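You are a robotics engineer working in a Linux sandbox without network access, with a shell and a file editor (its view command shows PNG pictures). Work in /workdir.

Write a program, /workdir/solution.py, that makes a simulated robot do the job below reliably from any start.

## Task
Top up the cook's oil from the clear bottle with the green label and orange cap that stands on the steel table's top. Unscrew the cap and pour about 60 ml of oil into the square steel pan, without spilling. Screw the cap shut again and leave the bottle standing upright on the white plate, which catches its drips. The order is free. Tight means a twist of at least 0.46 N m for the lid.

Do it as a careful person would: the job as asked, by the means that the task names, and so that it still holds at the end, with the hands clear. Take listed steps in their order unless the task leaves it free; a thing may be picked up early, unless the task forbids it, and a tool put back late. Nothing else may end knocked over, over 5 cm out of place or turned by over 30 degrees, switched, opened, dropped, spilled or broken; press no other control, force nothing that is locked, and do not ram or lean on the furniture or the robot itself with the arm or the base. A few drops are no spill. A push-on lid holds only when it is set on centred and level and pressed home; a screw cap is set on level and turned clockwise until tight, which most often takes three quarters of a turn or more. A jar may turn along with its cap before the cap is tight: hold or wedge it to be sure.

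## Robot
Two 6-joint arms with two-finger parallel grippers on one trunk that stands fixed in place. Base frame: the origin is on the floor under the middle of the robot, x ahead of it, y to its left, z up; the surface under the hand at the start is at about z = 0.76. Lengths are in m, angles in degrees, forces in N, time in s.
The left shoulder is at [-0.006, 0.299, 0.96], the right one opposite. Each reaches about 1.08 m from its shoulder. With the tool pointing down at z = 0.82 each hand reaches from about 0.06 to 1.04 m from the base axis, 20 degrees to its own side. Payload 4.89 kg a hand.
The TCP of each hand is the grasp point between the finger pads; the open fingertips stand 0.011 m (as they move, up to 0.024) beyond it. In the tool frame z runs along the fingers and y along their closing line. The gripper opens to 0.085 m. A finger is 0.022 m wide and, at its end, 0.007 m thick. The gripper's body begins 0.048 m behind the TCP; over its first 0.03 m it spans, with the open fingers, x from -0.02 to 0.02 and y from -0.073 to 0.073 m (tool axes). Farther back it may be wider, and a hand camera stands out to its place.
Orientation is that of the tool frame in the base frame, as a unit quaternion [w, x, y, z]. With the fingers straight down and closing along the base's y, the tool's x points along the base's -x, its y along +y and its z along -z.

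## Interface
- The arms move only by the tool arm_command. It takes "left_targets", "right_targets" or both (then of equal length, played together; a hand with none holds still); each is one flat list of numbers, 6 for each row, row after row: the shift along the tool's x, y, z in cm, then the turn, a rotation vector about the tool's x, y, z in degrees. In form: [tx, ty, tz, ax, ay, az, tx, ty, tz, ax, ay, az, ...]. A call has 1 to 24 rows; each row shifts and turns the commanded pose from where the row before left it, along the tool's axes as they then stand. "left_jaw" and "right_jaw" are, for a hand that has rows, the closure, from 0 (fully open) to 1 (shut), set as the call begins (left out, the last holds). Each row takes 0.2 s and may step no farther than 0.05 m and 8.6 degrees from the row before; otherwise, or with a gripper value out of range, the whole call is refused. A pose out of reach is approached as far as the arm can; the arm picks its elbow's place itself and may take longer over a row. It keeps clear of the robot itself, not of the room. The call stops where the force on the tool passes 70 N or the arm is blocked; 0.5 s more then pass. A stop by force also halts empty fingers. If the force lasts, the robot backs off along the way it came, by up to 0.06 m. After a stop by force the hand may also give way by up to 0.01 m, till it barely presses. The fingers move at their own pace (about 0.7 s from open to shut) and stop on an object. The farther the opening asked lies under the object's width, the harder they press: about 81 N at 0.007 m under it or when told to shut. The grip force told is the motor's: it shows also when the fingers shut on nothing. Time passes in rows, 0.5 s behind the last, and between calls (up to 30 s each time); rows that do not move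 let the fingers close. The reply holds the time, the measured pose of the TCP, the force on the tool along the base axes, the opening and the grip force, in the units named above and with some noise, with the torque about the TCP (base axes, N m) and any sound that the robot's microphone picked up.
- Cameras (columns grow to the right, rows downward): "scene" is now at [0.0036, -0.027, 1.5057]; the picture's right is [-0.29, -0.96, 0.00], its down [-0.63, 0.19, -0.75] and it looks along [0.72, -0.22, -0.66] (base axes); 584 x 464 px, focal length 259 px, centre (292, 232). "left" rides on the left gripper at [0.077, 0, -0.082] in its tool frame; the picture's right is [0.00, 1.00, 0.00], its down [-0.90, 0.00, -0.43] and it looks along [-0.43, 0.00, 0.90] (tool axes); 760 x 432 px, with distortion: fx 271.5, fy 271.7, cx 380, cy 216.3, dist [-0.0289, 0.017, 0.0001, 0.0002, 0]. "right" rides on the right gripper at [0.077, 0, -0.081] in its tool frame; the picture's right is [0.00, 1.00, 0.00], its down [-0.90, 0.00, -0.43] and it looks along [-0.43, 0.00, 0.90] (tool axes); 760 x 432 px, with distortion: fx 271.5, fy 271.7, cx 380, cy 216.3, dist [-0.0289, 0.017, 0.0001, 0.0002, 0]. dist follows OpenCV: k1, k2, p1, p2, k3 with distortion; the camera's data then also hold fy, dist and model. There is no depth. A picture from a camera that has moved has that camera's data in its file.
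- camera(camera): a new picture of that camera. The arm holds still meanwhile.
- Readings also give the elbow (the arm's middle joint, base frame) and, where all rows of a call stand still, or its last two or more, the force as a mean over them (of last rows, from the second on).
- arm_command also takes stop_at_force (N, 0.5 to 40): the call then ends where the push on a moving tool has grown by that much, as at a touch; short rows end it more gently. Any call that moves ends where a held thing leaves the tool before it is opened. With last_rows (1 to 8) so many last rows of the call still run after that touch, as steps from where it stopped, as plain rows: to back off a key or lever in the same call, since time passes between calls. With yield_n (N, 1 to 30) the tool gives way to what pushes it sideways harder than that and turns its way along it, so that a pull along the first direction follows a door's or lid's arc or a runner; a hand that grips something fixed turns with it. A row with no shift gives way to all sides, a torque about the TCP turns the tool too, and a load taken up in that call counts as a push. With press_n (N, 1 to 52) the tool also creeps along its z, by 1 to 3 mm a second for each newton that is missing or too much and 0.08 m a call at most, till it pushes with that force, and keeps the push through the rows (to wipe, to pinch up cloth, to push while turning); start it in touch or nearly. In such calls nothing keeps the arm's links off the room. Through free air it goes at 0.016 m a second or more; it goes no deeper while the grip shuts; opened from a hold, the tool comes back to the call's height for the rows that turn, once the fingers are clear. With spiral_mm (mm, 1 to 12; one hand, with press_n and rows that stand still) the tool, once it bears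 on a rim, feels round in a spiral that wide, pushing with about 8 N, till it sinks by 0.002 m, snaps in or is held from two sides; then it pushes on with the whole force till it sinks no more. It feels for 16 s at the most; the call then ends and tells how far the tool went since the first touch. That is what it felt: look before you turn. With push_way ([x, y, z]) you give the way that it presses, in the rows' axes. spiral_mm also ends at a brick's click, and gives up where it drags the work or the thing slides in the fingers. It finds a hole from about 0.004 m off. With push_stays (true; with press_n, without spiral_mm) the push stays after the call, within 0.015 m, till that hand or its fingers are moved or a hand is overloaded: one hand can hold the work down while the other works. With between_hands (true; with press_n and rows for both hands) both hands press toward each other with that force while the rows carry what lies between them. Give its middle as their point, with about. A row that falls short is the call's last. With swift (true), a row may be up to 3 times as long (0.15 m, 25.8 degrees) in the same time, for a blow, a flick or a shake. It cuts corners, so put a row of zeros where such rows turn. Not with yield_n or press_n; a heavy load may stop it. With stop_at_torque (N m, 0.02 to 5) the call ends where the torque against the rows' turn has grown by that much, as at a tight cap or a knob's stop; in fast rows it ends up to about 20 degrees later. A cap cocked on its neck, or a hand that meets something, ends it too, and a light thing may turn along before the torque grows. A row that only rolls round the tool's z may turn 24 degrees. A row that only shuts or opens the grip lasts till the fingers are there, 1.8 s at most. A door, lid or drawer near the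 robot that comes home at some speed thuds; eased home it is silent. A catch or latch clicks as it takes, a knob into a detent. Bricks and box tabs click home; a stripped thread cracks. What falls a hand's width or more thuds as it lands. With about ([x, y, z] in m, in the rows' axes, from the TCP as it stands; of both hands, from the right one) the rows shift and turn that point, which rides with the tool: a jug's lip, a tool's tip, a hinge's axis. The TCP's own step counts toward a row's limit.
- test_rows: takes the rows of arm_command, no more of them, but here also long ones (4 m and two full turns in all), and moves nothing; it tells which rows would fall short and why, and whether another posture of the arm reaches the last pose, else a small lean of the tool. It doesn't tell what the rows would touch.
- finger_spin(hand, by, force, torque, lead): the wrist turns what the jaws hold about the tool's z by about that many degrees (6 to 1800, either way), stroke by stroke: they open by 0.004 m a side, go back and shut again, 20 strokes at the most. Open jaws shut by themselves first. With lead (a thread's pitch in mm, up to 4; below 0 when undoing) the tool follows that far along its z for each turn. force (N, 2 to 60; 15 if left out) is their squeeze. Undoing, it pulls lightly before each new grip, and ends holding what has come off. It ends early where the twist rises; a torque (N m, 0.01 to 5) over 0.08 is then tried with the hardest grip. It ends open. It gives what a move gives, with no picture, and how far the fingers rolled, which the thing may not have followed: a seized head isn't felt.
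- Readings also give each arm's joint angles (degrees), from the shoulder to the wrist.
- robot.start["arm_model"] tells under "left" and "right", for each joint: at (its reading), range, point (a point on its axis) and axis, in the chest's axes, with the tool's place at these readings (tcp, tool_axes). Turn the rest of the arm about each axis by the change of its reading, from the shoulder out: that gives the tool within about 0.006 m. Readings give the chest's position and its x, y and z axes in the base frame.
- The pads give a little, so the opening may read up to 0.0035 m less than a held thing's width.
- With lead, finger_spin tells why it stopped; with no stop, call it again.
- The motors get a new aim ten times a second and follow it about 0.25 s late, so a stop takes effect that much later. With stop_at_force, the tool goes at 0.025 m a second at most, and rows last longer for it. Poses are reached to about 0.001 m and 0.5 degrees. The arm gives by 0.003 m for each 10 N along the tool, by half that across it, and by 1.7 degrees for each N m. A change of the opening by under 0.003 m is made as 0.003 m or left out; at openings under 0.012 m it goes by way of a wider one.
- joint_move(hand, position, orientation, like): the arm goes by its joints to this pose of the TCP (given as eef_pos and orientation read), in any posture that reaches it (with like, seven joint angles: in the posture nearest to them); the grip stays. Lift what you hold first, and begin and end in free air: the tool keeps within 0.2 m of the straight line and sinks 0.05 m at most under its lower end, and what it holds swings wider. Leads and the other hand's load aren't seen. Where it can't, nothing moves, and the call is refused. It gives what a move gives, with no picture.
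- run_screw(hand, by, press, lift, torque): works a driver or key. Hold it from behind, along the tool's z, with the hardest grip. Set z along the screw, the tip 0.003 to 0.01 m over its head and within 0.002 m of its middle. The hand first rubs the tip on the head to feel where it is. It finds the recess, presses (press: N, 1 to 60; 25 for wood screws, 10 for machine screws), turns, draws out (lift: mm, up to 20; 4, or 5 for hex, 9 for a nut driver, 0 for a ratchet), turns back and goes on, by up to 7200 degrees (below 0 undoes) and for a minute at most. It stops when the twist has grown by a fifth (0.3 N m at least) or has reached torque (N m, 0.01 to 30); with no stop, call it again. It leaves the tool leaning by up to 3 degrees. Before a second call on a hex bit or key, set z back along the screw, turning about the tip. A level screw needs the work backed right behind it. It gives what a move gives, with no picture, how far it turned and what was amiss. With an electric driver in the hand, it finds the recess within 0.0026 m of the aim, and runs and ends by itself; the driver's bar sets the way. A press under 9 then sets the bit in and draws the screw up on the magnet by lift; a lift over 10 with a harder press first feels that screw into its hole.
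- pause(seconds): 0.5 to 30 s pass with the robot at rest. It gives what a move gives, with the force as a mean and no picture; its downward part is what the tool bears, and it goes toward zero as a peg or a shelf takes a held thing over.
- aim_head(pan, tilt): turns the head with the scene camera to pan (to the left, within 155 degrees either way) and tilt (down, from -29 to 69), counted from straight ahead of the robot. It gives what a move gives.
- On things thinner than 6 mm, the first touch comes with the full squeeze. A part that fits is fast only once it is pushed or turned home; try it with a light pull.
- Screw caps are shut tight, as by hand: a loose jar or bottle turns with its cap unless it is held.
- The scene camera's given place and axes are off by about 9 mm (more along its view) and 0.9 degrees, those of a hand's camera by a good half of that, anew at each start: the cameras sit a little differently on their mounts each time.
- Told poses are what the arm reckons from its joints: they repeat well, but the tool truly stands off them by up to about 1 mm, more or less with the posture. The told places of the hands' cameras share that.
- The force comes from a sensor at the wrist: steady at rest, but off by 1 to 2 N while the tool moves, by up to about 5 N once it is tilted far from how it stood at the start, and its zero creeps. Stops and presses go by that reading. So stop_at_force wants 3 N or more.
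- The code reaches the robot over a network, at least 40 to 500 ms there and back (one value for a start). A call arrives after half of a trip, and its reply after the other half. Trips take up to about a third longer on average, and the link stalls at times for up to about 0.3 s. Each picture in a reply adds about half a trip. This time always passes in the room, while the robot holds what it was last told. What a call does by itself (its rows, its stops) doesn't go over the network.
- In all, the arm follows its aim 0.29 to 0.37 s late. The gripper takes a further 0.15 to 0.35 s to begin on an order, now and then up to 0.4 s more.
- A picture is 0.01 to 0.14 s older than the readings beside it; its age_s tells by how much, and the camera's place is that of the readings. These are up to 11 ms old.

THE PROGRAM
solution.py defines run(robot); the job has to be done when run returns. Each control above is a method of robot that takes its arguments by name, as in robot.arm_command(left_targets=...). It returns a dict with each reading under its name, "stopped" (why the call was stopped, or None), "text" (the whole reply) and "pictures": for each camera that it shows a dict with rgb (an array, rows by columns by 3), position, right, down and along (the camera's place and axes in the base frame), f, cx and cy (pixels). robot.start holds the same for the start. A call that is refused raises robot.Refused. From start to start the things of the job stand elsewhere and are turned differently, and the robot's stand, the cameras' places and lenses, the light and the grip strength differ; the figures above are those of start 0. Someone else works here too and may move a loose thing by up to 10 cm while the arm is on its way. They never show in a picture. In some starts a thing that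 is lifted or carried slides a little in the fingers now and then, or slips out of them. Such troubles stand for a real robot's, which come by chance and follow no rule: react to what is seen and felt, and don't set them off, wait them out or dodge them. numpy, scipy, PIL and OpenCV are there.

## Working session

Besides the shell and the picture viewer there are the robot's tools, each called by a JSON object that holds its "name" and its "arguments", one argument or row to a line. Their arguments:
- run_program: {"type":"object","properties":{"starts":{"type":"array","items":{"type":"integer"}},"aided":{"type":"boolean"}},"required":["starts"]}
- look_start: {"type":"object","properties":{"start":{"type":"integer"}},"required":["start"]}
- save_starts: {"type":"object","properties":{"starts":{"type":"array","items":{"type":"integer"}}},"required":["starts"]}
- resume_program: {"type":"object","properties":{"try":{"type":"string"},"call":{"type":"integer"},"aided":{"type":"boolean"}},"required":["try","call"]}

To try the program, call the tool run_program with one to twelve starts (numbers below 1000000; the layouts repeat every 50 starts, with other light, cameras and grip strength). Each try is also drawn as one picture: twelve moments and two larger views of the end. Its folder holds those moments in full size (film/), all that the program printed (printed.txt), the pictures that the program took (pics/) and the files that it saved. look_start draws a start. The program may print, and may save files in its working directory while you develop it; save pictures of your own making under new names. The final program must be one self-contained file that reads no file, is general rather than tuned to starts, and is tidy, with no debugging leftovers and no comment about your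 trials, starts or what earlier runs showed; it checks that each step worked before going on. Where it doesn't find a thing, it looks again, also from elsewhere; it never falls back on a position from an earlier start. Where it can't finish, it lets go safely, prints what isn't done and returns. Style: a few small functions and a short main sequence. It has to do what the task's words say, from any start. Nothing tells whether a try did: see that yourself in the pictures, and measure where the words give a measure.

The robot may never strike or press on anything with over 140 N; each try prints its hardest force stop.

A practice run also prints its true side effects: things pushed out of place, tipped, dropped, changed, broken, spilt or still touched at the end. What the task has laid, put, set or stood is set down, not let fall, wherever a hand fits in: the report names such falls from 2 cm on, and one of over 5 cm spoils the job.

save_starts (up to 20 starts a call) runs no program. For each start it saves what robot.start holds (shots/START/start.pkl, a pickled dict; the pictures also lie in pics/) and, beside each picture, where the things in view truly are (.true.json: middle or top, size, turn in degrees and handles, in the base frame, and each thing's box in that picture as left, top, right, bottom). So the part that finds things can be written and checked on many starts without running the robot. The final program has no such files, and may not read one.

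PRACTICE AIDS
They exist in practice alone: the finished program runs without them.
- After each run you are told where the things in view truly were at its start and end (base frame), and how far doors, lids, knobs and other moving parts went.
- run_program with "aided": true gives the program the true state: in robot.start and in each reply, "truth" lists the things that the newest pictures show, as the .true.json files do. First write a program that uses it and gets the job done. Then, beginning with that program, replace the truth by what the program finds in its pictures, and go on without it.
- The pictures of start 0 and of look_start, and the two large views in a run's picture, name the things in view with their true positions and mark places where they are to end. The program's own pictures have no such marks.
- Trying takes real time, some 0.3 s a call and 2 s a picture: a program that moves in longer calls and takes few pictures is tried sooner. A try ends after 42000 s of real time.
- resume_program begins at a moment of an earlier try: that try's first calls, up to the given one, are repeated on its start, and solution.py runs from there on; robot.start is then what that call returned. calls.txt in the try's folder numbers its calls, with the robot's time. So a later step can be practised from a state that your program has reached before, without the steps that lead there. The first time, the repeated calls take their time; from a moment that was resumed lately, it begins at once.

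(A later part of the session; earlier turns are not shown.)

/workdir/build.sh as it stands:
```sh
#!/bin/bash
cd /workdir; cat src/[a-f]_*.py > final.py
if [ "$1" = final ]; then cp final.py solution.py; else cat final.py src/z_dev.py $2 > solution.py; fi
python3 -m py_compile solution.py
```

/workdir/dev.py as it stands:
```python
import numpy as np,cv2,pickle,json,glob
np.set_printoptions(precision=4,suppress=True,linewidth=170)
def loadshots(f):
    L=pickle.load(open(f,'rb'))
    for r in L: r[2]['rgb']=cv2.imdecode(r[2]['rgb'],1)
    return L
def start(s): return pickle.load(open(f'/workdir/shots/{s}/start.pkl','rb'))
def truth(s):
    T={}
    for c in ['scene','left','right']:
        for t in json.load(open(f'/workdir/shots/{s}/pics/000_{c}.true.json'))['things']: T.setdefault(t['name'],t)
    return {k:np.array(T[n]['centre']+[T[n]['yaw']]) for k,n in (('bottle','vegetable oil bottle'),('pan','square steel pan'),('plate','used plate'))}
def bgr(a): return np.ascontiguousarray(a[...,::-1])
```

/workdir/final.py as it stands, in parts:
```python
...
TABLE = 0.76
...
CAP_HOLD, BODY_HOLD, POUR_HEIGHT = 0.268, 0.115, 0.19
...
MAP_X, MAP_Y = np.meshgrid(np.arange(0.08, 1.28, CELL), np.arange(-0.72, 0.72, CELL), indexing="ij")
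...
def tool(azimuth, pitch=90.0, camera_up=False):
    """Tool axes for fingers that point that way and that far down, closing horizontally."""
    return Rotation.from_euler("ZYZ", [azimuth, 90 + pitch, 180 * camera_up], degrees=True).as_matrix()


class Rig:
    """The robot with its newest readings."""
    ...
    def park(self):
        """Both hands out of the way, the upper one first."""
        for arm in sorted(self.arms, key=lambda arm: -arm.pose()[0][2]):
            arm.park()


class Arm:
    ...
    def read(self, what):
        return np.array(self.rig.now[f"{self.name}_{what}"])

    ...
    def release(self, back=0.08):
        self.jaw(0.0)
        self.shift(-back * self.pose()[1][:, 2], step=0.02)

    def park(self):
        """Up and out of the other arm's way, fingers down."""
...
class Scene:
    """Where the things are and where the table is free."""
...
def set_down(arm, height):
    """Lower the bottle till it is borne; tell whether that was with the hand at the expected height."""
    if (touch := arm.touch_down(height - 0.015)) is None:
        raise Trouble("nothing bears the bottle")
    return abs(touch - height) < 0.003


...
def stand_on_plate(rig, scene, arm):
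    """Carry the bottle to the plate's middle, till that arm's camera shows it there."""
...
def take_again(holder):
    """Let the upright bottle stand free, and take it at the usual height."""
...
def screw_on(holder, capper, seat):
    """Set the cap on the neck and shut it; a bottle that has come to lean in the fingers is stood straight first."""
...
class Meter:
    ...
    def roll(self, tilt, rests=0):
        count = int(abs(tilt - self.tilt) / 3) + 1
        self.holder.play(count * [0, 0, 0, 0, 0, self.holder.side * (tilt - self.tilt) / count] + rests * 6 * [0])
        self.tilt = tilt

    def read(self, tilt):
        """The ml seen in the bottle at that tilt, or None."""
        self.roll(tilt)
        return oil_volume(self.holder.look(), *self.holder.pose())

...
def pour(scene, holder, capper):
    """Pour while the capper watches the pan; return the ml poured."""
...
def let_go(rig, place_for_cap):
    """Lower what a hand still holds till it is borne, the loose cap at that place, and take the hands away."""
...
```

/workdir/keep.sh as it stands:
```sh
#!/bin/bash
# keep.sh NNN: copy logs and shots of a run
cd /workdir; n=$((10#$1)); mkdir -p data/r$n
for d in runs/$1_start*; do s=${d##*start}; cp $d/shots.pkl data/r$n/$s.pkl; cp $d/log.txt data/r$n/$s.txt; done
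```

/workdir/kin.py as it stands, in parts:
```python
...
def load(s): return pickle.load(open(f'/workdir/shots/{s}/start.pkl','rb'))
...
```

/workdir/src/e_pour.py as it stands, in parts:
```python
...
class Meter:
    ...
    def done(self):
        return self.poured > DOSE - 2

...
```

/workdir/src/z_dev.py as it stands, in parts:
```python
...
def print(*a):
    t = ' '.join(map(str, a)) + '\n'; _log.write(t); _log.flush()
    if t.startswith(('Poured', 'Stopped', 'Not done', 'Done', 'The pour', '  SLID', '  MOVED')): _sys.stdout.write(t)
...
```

```bash
cd /workdir && ./keep.sh 021; grep -n "^=" data/r19/74.txt | head -40 | cut -c1-160; grep -n "#6[0-9]\|#7[0-9]\|#8[0-9]" data/r19/74.txt | cut -c1-230; ls runs/019_start74; sed -n 68,80p runs/019_start74/calls.txt | cut -c1-200
```

```text
7:= fit_pads (array([ 0.0018, -0.0033,  0.0035]), np.float32(0.7222237)) 
8:= calibrate None [ 0.0794  0.0035 -0.0796]
15:= fit_pads (array([ 0.0015, -0.0022,  0.0013]), np.float32(0.77762043)) 
16:= calibrate None [ 0.0793  0.0016 -0.0803]
25:= find [0.78  0.076] pan_score
26:= find [ 0.68  -0.352] plate_score
27:= survey None (array([ 0.9456, -0.1929]), array([0.78 , 0.076]), array([ 0.68 , -0.352]), 7)
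28:= choose_work_spot (array([ 0.608, -0.128]), np.int64(45)) 
29:= choose_carrier ('right', 70)
33:= cap_near [ 0.9438 -0.1924] 
36:= cap_near [ 0.9435 -0.1931] 
40:= route (array([ 0.9, -0.1]), 0.08) 
46:= touch_down 1.0352 
47:= set_down True 
50:= carry True 
64:= find [0.78  0.076] pan_score
65:= find [ 0.68  -0.352] plate_score
66:= survey None (array([ 0.6132, -0.1328]), array([0.78 , 0.076]), array([ 0.68 , -0.352]), 7)
73:= cap_near [ 0.6099 -0.1288] 
76:= cap_near [ 0.6097 -0.129 ] 
82:= bottle_turn 76.6492 
86:= bottle_turn 45.4064 
94:= find_ring [ 0.6112 -0.129 ] 
97:= find [0.792 0.072] pan_score
98:= route (array([ 0.6 , -0.18]), 0.08) 
102:= hold None
120:= touch_down None 
138:= touch_down None 
152:= touch_down 0.7832 
80:  #60 103.3 arm r square_up<hold_bottle<run [0.5113, -0.228, 0.8748] F [0.7, -2.5, -0.9] w 0.0853 0.1  
81:  #61 cam right square_up<hold_bottle<run [21] tle[0.61, -0.128, 0.897] 78.0 0 pan[0.79, 0.076, 0.81] -124.0 0 ate[0.688, -0.353, 0.77] 24.0 0 lid[0.61, -0.129, 1.028] 78.0 0
83:  #62 106.4 arm l square_up<hold_bottle<run [0.6091, -0.1298, 1.0357] F [0.5, 0.2, 0.1] w 0.036 67.7  
84:  #63 107.6 arm r square_up<hold_bottle<run [0.5113, -0.2279, 0.8747] F [0.6, -2.7, -0.5] w 0.0853 0.0  
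85:  #64 cam right square_up<hold_bottle<run [22] tle[0.609, -0.13, 0.896] 46.0 0 pan[0.79, 0.076, 0.81] -124.0 0 ate[0.688, -0.353, 0.77] 24.0 0 lid[0.609, -0.13, 1.027] 46.0 0
87:  #65 110.0 arm r hold_bottle<run [0.5592, -0.1782, 0.8748] F [0.1, -2.2, -0.6] w 0.0853 0.1  
88:  #66 114.0 arm r hold_bottle<run [0.6108, -0.13, 0.8746] F [0.3, -2.0, -0.5] w 0.0853 0.0  
89:  #67 116.8 arm r jaw<grip_body<hold_bottle [0.6099, -0.1295, 0.8745] F [-3.1, -1.6, -0.4] w 0.0704 29.7  
90:  #68 142.3 fin l unscrew<run [0.6112, -0.1293, 1.0442] F [0.3, 0.2, 0.1] w 0.036 67.9 it has come off its thread and is still held ['fingers rolled: -370.0', 'strokes: 3']
91:  #69 144.4 arm l unscrew<run [0.6108, -0.1294, 1.0938] F [0.0, 0.1, -0.2] w 0.036 67.6  
92:  #70 145.8 arm l sight_ring<unscrew<run [0.6021, -0.106, 1.0944] F [0.0, -0.1, 0.2] w 0.036 67.4  
93:  #71 cam left sight_ring<unscrew<run [23] tle[0.612, -0.129, 0.897] 46.0 0 pan[0.79, 0.076, 0.81] -124.0 0 ate[0.688, -0.353, 0.77] 24.0 0 lid[0.602, -0.106, 1.086] 56.0 0
95:  #72 150.9 arm l watch<pour<run [0.6257, 0.1493, 1.1803] F [-0.2, -0.6, 0.5] w 0.036 67.6  
96:  #73 cam left watch<pour<run [24] tle[0.611, -0.129, 0.897] 46.0 0 pan[0.79, 0.076, 0.81] -124.0 0 ate[0.688, -0.353, 0.77] 24.0 0 lid[0.628, 0.148, 1.172] -84.0 20
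99:  #74 154.1 arm r bear<serve<serve [0.6107, -0.1293, 0.9562] F [1.3, -1.7, -4.7] w 0.0717 26.3  
100:  #75 cam right serve<serve<pour [25] tle[0.608, -0.132, 0.898] 48.0 2 pan[0.79, 0.076, 0.81] -124.0 0 ate[0.688, -0.353, 0.77] 24.0 0 lid[0.628, 0.148, 1.172] -84.0 20
103:  #76 155.8 arm r bear<serve<serve [0.611, -0.1297, 0.9564] F [0.6, -0.9, 1.7] w 0.0697 21.6  
104:  #77 157.1 arm r touch_down<set_down<serve [0.6106, -0.1295, 0.9564] F [1.5, -2.2, -4.3] w 0.0697 21.8 stopped in row 3 (right hand): the force on the tool changed by as much as was asked; the commanded pose now l 
105:  #78 158.3 arm r touch_down<set_down<serve [0.6108, -0.13, 0.9566] F [1.6, -1.0, 1.7] w 0.0697 21.6  
106:  #79 159.6 arm r touch_down<set_down<serve [0.6112, -0.1293, 0.9564] F [1.3, -2.0, -4.5] w 0.0697 21.4 stopped in row 2 (right hand): the force on the tool changed by as much as was asked; the commanded pose now l 
107:  #80 160.8 arm r touch_down<set_down<serve [0.6105, -0.1295, 0.9564] F [1.5, -1.3, 1.9] w 0.0697 20.6  
108:  #81 162.1 arm r touch_down<set_down<serve [0.6106, -0.1294, 0.9565] F [1.1, -2.4, -3.6] w 0.0697 20.9 stopped in row 2 (right hand): the force on the tool changed by as much as was asked; the commanded pose now l 
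109:  #82 163.3 arm r touch_down<set_down<serve [0.6108, -0.13, 0.9565] F [0.7, -1.0, 1.9] w 0.0697 21.4  
110:  #83 164.6 arm r touch_down<set_down<serve [0.6107, -0.1302, 0.9565] F [0.7, -1.0, -3.2] w 0.0697 20.2 stopped in row 2 (right hand): the force on the tool changed by as much as was asked; the commanded pose now l 
111:  #84 165.8 arm r touch_down<set_down<serve [0.6111, -0.1295, 0.9566] F [0.5, -0.7, 2.3] w 0.0697 20.7  
112:  #85 167.1 arm r touch_down<set_down<serve [0.6107, -0.1293, 0.9566] F [0.6, -2.0, -3.3] w 0.0697 20.4 stopped in row 2 (right hand): the force on the tool changed by as much as was asked; the commanded pose now l 
113:  #86 168.3 arm r touch_down<set_down<serve [0.6108, -0.13, 0.9567] F [0.7, -0.7, 2.1] w 0.0694 19.8  
114:  #87 169.7 arm r touch_down<set_down<serve [0.6111, -0.1294, 0.9566] F [0.8, -1.8, -4.1] w 0.0697 20.4 stopped in row 3 (right hand): the force on the tool changed by as much as was asked; the commanded pose now l 
115:  #88 170.8 arm r touch_down<set_down<serve [0.6108, -0.1294, 0.9566] F [0.5, -0.9, 1.7] w 0.0694 19.7  
116:  #89 172.2 arm r touch_down<set_down<serve [0.6109, -0.1293, 0.9567] F [0.7, -1.9, -3.8] w 0.0697 20.5 stopped in row 2 (right hand): the force on the tool changed by as much as was asked; the commanded pose now l 
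calls.txt
film
film.png
log.txt
pics
printed.txt
shots.pkl
solution.py
68 142.3 s finger_spin
69 144.4 s arm_command
70 145.8 s arm_command
71 146.2 s camera
72 150.9 s arm_command
73 151.3 s camera
74 154.1 s arm_command
75 154.4 s camera
76 155.8 s arm_command
77 157.1 s arm_command
78 158.3 s arm_command
79 159.6 s arm_command
80 160.8 s arm_command
```

{"name": "save_starts", "arguments": {
  "starts": [74]
}}

```text
shots/74: start.pkl, pics/000_scene.true.json, pics/000_right.true.json, pics/000_left.true.json
```

```bash
cd /workdir && cat > x_resume74.py <<'E'

def _real_run(robot):
    now = robot.start
    robot.start = _pk.load(open('/workdir/shots/74/start.pkl', 'rb'))
    rig = Rig(robot); rig.now = robot.now = now
    rig.left.eye, rig.right.eye = np.array([0.0794, 0.0035, -0.0796]), np.array([0.0793, 0.0016, -0.0803])
    scene = Scene.__new__(Scene); scene.rig = rig
    scene.bottle, scene.pan, scene.plate = np.array([0.6097, -0.129]), np.array([0.792, 0.072]), np.array([0.68, -0.352])
    scene.clearance = np.full_like(MAP_X, 0.1)
    holder, capper = rig.right, rig.left
    seat = (np.array([0.6112, -0.1293, 1.0442]), tool(np.degrees(np.arctan2(-0.0233, 0.0087))), np.array([0.6112, -0.129]))
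    set_down(holder, TABLE + BODY_HOLD)
    take_again(holder)
    poured = pour(scene, holder, capper)
    print(f"Poured about {poured:.0f} ml.")
    screw_on(holder, capper, seat)
    holder.release(0.14)
    rig.park()
    stand_on_plate(rig, scene, holder)
    let_go(rig, None)
    print('Done.')
E
python - <<'E'
from dev import *
L=loadshots('/workdir/data/r19/74.pkl'); x=L[23]; print(x[0],x[4]['left_orientation'],x[4]['left_eef_pos'])
exec(open('/workdir/final.py').read())
print(Rotation.from_quat(np.roll(x[4]['left_orientation'],-1)).as_matrix(), tool(np.degrees(np.arctan2(-0.0233, 0.0087))))
E
./build.sh dev x_resume74.py
```

```text
sight_ring<unscrew<run [-0.001, 0.833, -0.553, -0.001] [0.6021, -0.106, 1.0944]
[[ 0.3882 -0.9216 -0.0006]
 [-0.9216 -0.3882  0.0028]
 [-0.0028 -0.0006 -1.    ]] [[-0.3498  0.9368  0.    ]
 [ 0.9368  0.3498 -0.    ]
 [-0.      0.     -1.    ]]
```

```bash
cd /workdir && sed -i 's/tool(np.degrees(np.arctan2(-0.0233, 0.0087)))/tool(112.84)/' x_resume74.py && ./build.sh dev x_resume74.py
```

```text
(no output)
```

{"name": "resume_program", "arguments": {
  "try": "019_start74",
  "call": 75,
  "aided": true
}}

```text
start 74: the program ran to its end; ended at 397 s after 165 calls; force stops 0; side effects: none; picture: runs/023_start74/film.png
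truly, at the start (base frame, m): vegetable oil bottle middle [0.945, -0.193, 0.896], turned 64.0 degrees; square steel pan middle [0.79, 0.076, 0.81], turned -124.0 degrees; used plate middle [0.688, -0.353, 0.77], turned 24.0 degrees; egg middle [0.454, 0.162, 0.856], turned 1.0 degrees; egg middle [0.474, 0.143, 0.82], turned -7.0 degrees; egg middle [0.483, 0.221, 0.84], turned -20.0 degrees; egg middle [0.449, 0.188, 0.817], turned 36.0 degrees; egg middle [0.512, 0.194, 0.82], turned 135.0 degrees; egg middle [0.449, 0.24, 0.823], turned -55.0 degrees; steel basin middle [0.553, 0.211, 0.822], turned -90.0 degrees; egg middle [0.502, 0.131, 0.785], turned -166.0 degrees; egg middle [0.515, 0.259, 0.82], turned -18.0 degrees; egg middle [0.549, 0.131, 0.785], turned 173.0 degrees; egg middle [0.481, 0.178, 0.785], turned 104.0 degrees; egg middle [0.472, 0.283, 0.826], turned 90.0 degrees; egg middle [0.529, 0.173, 0.785], turned 149.0 degrees
truly, at the end (base frame, m): vegetable oil bottle middle [0.683, -0.351, 0.903], turned 20.0 degrees; square steel pan middle [0.79, 0.076, 0.81], turned -124.0 degrees; used plate middle [0.688, -0.353, 0.77], turned 24.0 degrees; lid middle [0.683, -0.351, 1.034], turned 120.0 degrees; egg middle [0.454, 0.162, 0.856], turned 1.0 degrees; egg middle [0.483, 0.221, 0.84], turned -20.0 degrees; egg middle [0.472, 0.283, 0.826], turned 90.0 degrees; egg middle [0.56, 0.32, 0.838], turned -32.0 degrees; egg middle [0.508, 0.309, 0.827], turned 163.0 degrees; egg middle [0.449, 0.24, 0.823], turned -55.0 degrees; egg middle [0.515, 0.259, 0.82], turned -18.0 degrees
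Poured about 67 ml.
Done.
```

```bash
cd /workdir && head -45 runs/023_start74/log.txt | cut -c1-200; grep "^= \(measure\|roll\|approach\|hold\|tighten\|find_ring\)" runs/023_start74/log.txt; for s in 55 108 118 113; do echo $s; grep "^= \(measure\|roll\|approach\|hold\)" data/r21/$s.txt; done
```

```text
  #1 155.9 arm r touch_down<set_down<_real_run [0.6113, -0.1295, 0.9562] F [0.9, -1.7, -4.4] w 0.0697 22.0 stopped in row 2 (right hand): the force on the tool changed by as much as was asked; the com
  #2 157.1 arm r touch_down<set_down<_real_run [0.6114, -0.1299, 0.9564] F [0.4, -0.5, 3.9] w 0.0697 21.3  
= touch_down 0.9562 
= set_down False 
  #3 158.4 arm r touch_down<set_down<take_again [0.611, -0.1299, 0.9566] F [0.9, -1.6, -3.9] w 0.0697 20.9 stopped in row 2 (right hand): the force on the tool changed by as much as was asked; the com
  #4 159.6 arm r touch_down<set_down<take_again [0.6114, -0.1291, 0.9564] F [0.5, -0.9, 3.7] w 0.0697 20.6  
= touch_down 0.9566 
= set_down False 
  #5 162.6 arm r jaw<take_again<_real_run [0.6113, -0.1291, 0.9563] F [0.4, -2.7, -1.1] w 0.0853 0.1  
  #6 167.0 arm r take_again<_real_run<run [0.6106, -0.1296, 0.8717] F [0.5, -2.5, -0.2] w 0.0853 0.1  
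  #7 169.8 arm r jaw<grip_body<take_again [0.6101, -0.1296, 0.8716] F [0.8, 0.0, -0.4] w 0.0704 25.1  
= take_again None 
  #8 171.0 arm l watch<pour<_real_run [0.6389, 0.1447, 1.1799] F [0.0, -0.1, 0.6] w 0.036 68.1  
  #9 cam left watch<pour<_real_run [0] tle[0.613, -0.127, 0.897] 48.0 0 pan[0.79, 0.076, 0.81] -124.0 0 ate[0.688, -0.353, 0.77] 24.0 0 lid[0.642, 0.144, 1.172] -84.0 20
= find [0.788 0.072] pan_score
= route (array([ 0.76, -0.12]), 0.045) 
  #10 173.7 arm r bear<serve<pour [0.61, -0.1301, 0.9198] F [0.7, -1.9, -8.8] w 0.0704 24.9  
  #11 cam right serve<pour<_real_run [1] tle[0.613, -0.127, 0.945] 48.0 0 pan[0.79, 0.076, 0.81] -124.0 0 ate[0.688, -0.353, 0.77] 24.0 0 lid[0.642, 0.144, 1.172] -84.0 20
= hold 0.10919999999999999
  #12 cam left pan_stays<serve<pour [2] tle[0.613, -0.127, 0.945] 48.0 0 pan[0.79, 0.076, 0.81] -124.0 0 ate[0.688, -0.353, 0.77] 24.0 0 lid[0.642, 0.144, 1.172] -84.0 20
= find [0.788 0.072] pan_score
  #13 178.3 arm r bear<serve<pour [0.7607, -0.1186, 0.9203] F [0.8, -2.4, -8.5] w 0.0704 24.6  
  #14 181.0 arm r bear<serve<pour [0.8881, -0.1013, 0.9202] F [0.6, -3.1, -8.5] w 0.0704 24.8  
  #15 182.4 arm r bear<serve<pour [0.8883, -0.1015, 0.9497] F [-0.3, -2.4, -8.8] w 0.0704 25.0  
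  #16 cam right serve<pour<_real_run [3] tle[0.891, -0.1, 0.975] 34.0 0 pan[0.79, 0.076, 0.81] -124.0 0 ate[0.688, -0.353, 0.77] 24.0 0 lid[0.642, 0.144, 1.172] -84.0 20
= hold 0.10919999999999999
  #17 cam left pan_stays<serve<pour [4] tle[0.891, -0.1, 0.975] 34.0 0 pan[0.79, 0.076, 0.81] -124.0 0 ate[0.688, -0.353, 0.77] 24.0 0 lid[0.642, 0.144, 1.172] -84.0 20
= find [0.788 0.072] pan_score
  #18 186.4 arm r bear<serve<pour [0.8775, -0.0829, 0.95] F [0.3, -2.7, -8.6] w 0.0707 25.1  
  #19 188.8 arm r bear<serve<pour [0.87, -0.0699, 0.9496] F [0.6, -2.3, -8.4] w 0.0707 26.5  
  #20 190.8 arm r bear<serve<pour [0.8708, -0.0712, 0.9501] F [0.4, -2.3, -8.8] w 0.0707 26.7  
  #21 cam right serve<pour<_real_run [5] tle[0.862, -0.049, 0.958] 31.0 72 pan[0.79, 0.076, 0.81] -124.0 0 ate[0.688, -0.353, 0.77] 24.0 0 lid[0.642, 0.144, 1.172] -84.0 20
= hold 0.1096
  #22 cam left pan_stays<serve<pour [6] tle[0.862, -0.049, 0.958] 31.0 72 pan[0.79, 0.076, 0.81] -124.0 0 ate[0.688, -0.353, 0.77] 24.0 0 lid[0.642, 0.144, 1.172] -84.0 20
= find [0.788 0.072] pan_score
  #23 193.3 arm r roll<read<approach [0.8708, -0.0712, 0.9501] F [0.3, -2.3, -8.8] w 0.0707 26.5  
  #24 cam right read<approach<dose [7] tle[0.862, -0.049, 0.958] 31.0 72 pan[0.79, 0.076, 0.81] -124.0 0 ate[0.688, -0.353, 0.77] 24.0 0 lid[0.642, 0.144, 1.172] -84.0 20
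= read 992.2051 aim 72.00 tilt 72.09 t 193.3
  #25 195.0 arm r roll<read<approach [0.871, -0.0712, 0.9506] F [0.5, -2.9, -8.9] w 0.0707 26.3  
  #26 cam right read<approach<dose [8] tle[0.863, -0.049, 0.958] 31.0 74 pan[0.79, 0.076, 0.81] -124.0 0 ate[0.688, -0.353, 0.77] 24.0 0 lid[0.642, 0.144, 1.172] -84.0 20
= read 963.7548 aim 74.00 tilt 73.89 t 195.0
  #27 196.8 arm r roll<read<approach [0.8711, -0.0712, 0.9499] F [0.2, -2.2, -9.1] w 0.0707 26.6  
  #28 cam right read<approach<dose [9] tle[0.863, -0.049, 0.957] 31.0 76 pan[0.79, 0.076, 0.81] -124.0 0 ate[0.688, -0.353, 0.77] 24.0 0 lid[0.642, 0.144, 1.172] -84.0 20
= read 964.1702 aim 76.00 tilt 75.83 t 196.8
  #29 198.5 arm r roll<read<approach [0.8706, -0.0713, 0.9498] F [0.4, -2.3, -8.4] w 0.0707 26.7  
= hold 0.10919999999999999
= hold 0.10919999999999999
= hold 0.1096
= approach 973.4211 
= measure None full 968.2 poured 0.0
= roll None aim 81.83 dip 81.96
= measure None full 968.2 poured 24.8
= roll None aim 82.13 dip 82.22
= measure None full 968.2 poured 45.6
= roll None aim 82.26 dip 82.18
= measure None full 968.2 poured 53.1
= roll None aim 82.33 dip 82.59
= measure None full 968.2 poured 67.0
= find_ring [ 0.613  -0.1272] 
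= find_ring [ 0.613  -0.1272] 
= tighten True 
55
= hold 0.1138
= hold 0.11399999999999999
= hold 0.11460000000000001
= approach 820.4482 
= measure None full 826.2 poured 0.0
= roll None aim 84.93 dip 85.04
= measure None full 826.2 poured 18.3
= roll None aim 85.30 dip 85.61
= measure None full 826.2 poured 36.6
= roll None aim 85.50 dip 85.79
= measure None full 826.2 poured 59.2
108
= hold 0.1128
= hold 0.1128
= hold 0.11299999999999999
= approach 961.2928 
= measure None full 958.7 poured 0.0
= roll None aim 82.03 dip 82.23
= measure None full 958.7 poured 18.0
= roll None aim 82.40 dip 82.70
= measure None full 958.7 poured 42.8
= roll None aim 82.55 dip 82.70
= measure None full 958.7 poured 56.4
= roll None aim 82.62 dip 82.93
= measure None full 958.7 poured 58.0
= roll None aim 82.68 dip 82.78
= measure None full 958.7 poured 63.4
118
= hold 0.11199999999999999
= hold 0.11199999999999999
= hold 0.1124
= approach 799.1661 
= measure None full 786.6 poured 0.0
= roll None aim 85.80 dip 85.69
= measure None full 786.6 poured 18.7
= roll None aim 86.16 dip 86.31
= measure None full 786.6 poured 41.6
= roll None aim 86.32 dip 86.41
= measure None full 786.6 poured 61.8
113
= hold 0.1126
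= hold 0.1126
= hold 0.1128
= approach 889.1311 
= measure None full 891.1 poured 0.0
= roll None aim 83.51 dip 83.85
= measure None full 891.1 poured 22.8
= roll None aim 83.84 dip 83.99
= measure None full 891.1 poured 34.7
= roll None aim 84.06 dip 84.52
= measure None full 891.1 poured 58.1
```

```bash
cd /workdir && grep -l "left the tool" runs/*/log.txt runs/*/printed.txt 2>/dev/null; grep -h "SLID" runs/0[12]*/log.txt | cut -c1-120 | wc -l; grep "SLID" runs/0[12]*/log.txt | cut -c1-150; grep "carry False" runs/*/log.txt; ls runs | wc -l; grep MOVED runs/*/log.txt | cut -c1-150
```

```text
runs/011_start3/log.txt
runs/011_start5/log.txt
runs/012_start11/log.txt
runs/012_start6/log.txt
runs/012_start9/log.txt
runs/013_start12/log.txt
runs/013_start5/log.txt
runs/014_start50/log.txt
runs/014_start64/log.txt
22
runs/012_start2/log.txt:  SLID right vegetable oil bottle [0.0125 0.0002 0.0016] [0.0081 0.     0.001 ]
runs/012_start2/log.txt:  SLID right vegetable oil bottle [0.0081 0.     0.001 ] [ 0.0023 -0.0001  0.001 ]
runs/012_start6/log.txt:  SLID right vegetable oil bottle [ 0.0123 -0.0001  0.0025] [ 0.0042 -0.0003  0.0003]
runs/012_start7/log.txt:  SLID left lid [-0.0002 -0.      0.0139] [0.0006 0.0006 0.0101]
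runs/012_start9/log.txt:  SLID right vegetable oil bottle [0.0122 0.0006 0.0018] [0.004  0.0002 0.0012]
runs/012_start9/log.txt:  SLID right vegetable oil bottle [0.004  0.0002 0.0012] [-0.0005 -0.0002  0.0008]
runs/012_start9/log.txt:  SLID left lid [-0.0009 -0.0007  0.0139] [-0.0003 -0.0002  0.0086]
runs/013_start5/log.txt:  SLID left vegetable oil bottle [ 0.0126 -0.0019  0.0028] [ 0.0096 -0.0003  0.004 ]
runs/014_start58/log.txt:  SLID left vegetable oil bottle [0.0125 0.0003 0.001 ] [ 0.0087 -0.0002  0.0001]
runs/014_start69/log.txt:  SLID right vegetable oil bottle [0.0127 0.0007 0.0031] [0.0086 0.0002 0.0029]
runs/018_start72/log.txt:  SLID left lid [-0.0001  0.0003  0.0086] [0.0016 0.0001 0.0039]
runs/018_start74/log.txt:  SLID right vegetable oil bottle [0.0122 0.0003 0.0029] [-0.0215  0.0006  0.0005]
runs/018_start74/log.txt:  SLID left lid [ 0.0008 -0.0001  0.0095] [-0.     -0.0006  0.0061]
runs/018_start75/log.txt:  SLID right vegetable oil bottle [ 0.0127 -0.0003  0.0025] [0.0054 0.0001 0.0004]
runs/018_start76/log.txt:  SLID right vegetable oil bottle [ 0.0117 -0.0003  0.003 ] [ 0.002  -0.0003  0.0014]
runs/019_start74/log.txt:  SLID right vegetable oil bottle [0.0228 0.0007 0.0013] [-0.0582  0.0001 -0.0037]
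runs/020_start76/log.txt:  SLID right vegetable oil bottle [ 0.022  -0.0006  0.0035] [0.016  0.0001 0.0027]
runs/020_start79/log.txt:  SLID right vegetable oil bottle [0.0222 0.0009 0.0022] [0.0158 0.0003 0.0012]
runs/020_start79/log.txt:  SLID right vegetable oil bottle [0.0158 0.0003 0.0012] [ 0.0114 -0.0001  0.0008]
runs/021_start108/log.txt:  SLID left vegetable oil bottle [0.0223 0.     0.003 ] [ 0.0188 -0.0004  0.0027]
runs/021_start113/log.txt:  SLID left lid [ 0.0004 -0.0001  0.0088] [-0.0007 -0.0001  0.0054]
runs/021_start118/log.txt:  SLID left vegetable oil bottle [ 0.0228 -0.0001  0.0027] [ 0.0173 -0.0002  0.0003]
77
```

```bash
cd /workdir && grep -B2 -A3 "left the tool" runs/014_start50/log.txt runs/014_start64/log.txt runs/013_start12/log.txt | cut -c1-330 | head -40; grep -h "left the tool" runs/01[89]*/log.txt runs/02*/log.txt | wc -l
```

```text
runs/014_start50/log.txt-  #64 110.0 arm r hold_bottle<run [0.6091, -0.1242, 0.8845] F [1.8, -0.5, -0.4] w 0.0853 0.0  
runs/014_start50/log.txt-  #65 112.1 arm r jaw<grip_body<hold_bottle [0.6092, -0.1246, 0.8846] F [1.5, -0.4, -0.4] w 0.0749 9.0  
runs/014_start50/log.txt:  #66 114.4 arm r jaw<grip_body<hold_bottle [0.6092, -0.1245, 0.8845] F [2.6, 0.5, -0.3] w 0.0756 9.9 stopped in row 3 (right hand): the held thing left the tool; the commanded pose is now the measured one 
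runs/014_start50/log.txt-  #67 116.4 arm r jaw<grip_body<hold_bottle [0.6091, -0.1249, 0.8845] F [1.7, -0.2, 0.1] w 0.0709 30.9  
runs/014_start50/log.txt-  #68 141.3 fin l unscrew<run [0.6104, -0.1237, 1.0434] F [0.4, 0.1, 0.2] w 0.036 76.8 it has come off its thread and is still held ['fingers rolled: -300.0', 'strokes: 3']
runs/014_start50/log.txt-  #69 143.6 arm l unscrew<run [0.6103, -0.1236, 1.0932] F [0.2, 0.0, 0.5] w 0.036 77.0  
--
runs/014_start64/log.txt-  #144 228.0 arm r serve<serve<pour [0.5173, -0.0101, 0.885] F [2.4, -0.7, -1.1] w 0.0851 0.0  
runs/014_start64/log.txt-  #145 229.9 arm r jaw<grip_body<serve [0.5172, -0.0101, 0.8863] F [2.1, -1.3, 1.9] w 0.0747 7.2  
runs/014_start64/log.txt:  #146 232.1 arm r jaw<grip_body<serve [0.5177, -0.0103, 0.8852] F [3.2, -0.8, -1.7] w 0.0752 3.7 stopped in row 3 (right hand): the held thing left the tool; the commanded pose is now the measured one 
runs/014_start64/log.txt:  #147 233.5 arm r jaw<grip_body<serve [0.5179, -0.0101, 0.8855] F [4.9, 0.1, -1.3] w 0.0708 19.6 stopped in row 3 (right hand): the held thing left the tool; the commanded pose is now the measured one 
runs/014_start64/log.txt:  #148 235.0 arm r jaw<grip_body<serve [0.518, -0.0099, 0.8857] F [1.7, -1.3, -1.1] w 0.0699 11.6 stopped in row 3 (right hand): the held thing left the tool; the commanded pose is now the measured one ['heard: crack']
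runs/014_start64/log.txt-  #149 236.5 arm r jaw<grip_body<serve [0.5185, -0.0098, 0.886] F [1.8, -1.1, -1.6] w 0.0637 28.9  
runs/014_start64/log.txt-Poured about 62 ml.
runs/014_start64/log.txt-  #150 241.0 arm l screw_on<run [0.5174, -0.0105, 1.1155] F [-0.1, 0.2, 0.1] w 0.0363 71.1  
--
runs/013_start12/log.txt-  #63 95.9 arm r hold_bottle<run [0.5226, -0.0634, 0.8852] F [-0.6, 1.0, 2.1] w 0.0851 0.2  
runs/013_start12/log.txt-  #64 99.6 arm r hold_bottle<run [0.5722, -0.014, 0.8853] F [-0.4, 0.8, 1.0] w 0.0851 0.1  
runs/013_start12/log.txt:  #65 101.9 arm r jaw<grip_body<hold_bottle [0.5726, -0.0138, 0.8852] F [0.9, -0.8, 1.4] w 0.0764 7.9 stopped in row 3 (right hand): the held thing left the tool; the commanded pose is now the measured one 
runs/013_start12/log.txt-  #66 104.0 arm r jaw<grip_body<hold_bottle [0.5725, -0.0139, 0.8851] F [-0.7, 0.2, 1.9] w 0.0735 15.3  
runs/013_start12/log.txt-  #67 106.4 arm r jaw<grip_body<hold_bottle [0.5724, -0.014, 0.8851] F [-0.1, 0.9, 1.7] w 0.0716 28.3  
runs/013_start12/log.txt-  #68 131.0 fin l unscrew<run [0.5716, -0.0135, 1.045] F [0.5, -0.1, -0.2] w 0.0365 74.7 it has come off its thread and is still held ['fingers rolled: -360.0', 'strokes: 3']
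--
runs/013_start12/log.txt-  #149 219.4 arm r jaw<serve<pour [0.5728, -0.0136, 0.8851] F [0.0, 0.6, 1.0] w 0.0851 0.0  
runs/013_start12/log.txt-  #150 220.5 arm r serve<pour<run [0.5716, -0.0135, 0.8849] F [0.6, 1.2, 1.3] w 0.0851 0.1  
runs/013_start12/log.txt:  #151 222.8 arm r jaw<grip_body<serve [0.5719, -0.014, 0.8852] F [-0.9, -0.8, 0.9] w 0.076 6.3 stopped in row 3 (right hand): the held thing left the tool; the commanded pose is now the measured one 
runs/013_start12/log.txt-  #152 224.4 arm r jaw<grip_body<serve [0.5717, -0.0143, 0.8853] F [-0.3, 0.0, 1.0] w 0.0728 16.9  
runs/013_start12/log.txt-  #153 226.3 arm r jaw<grip_body<serve [0.5716, -0.0143, 0.8853] F [-0.1, 0.3, 1.8] w 0.0709 29.8  
runs/013_start12/log.txt-Poured about 69 ml.
0
```

```bash
cd /workdir && sed -i 's/return self.poured > DOSE - 2/return self.poured > DOSE - 3/' src/e_pour.py && ./build.sh dev
```

```text
(no output)
```

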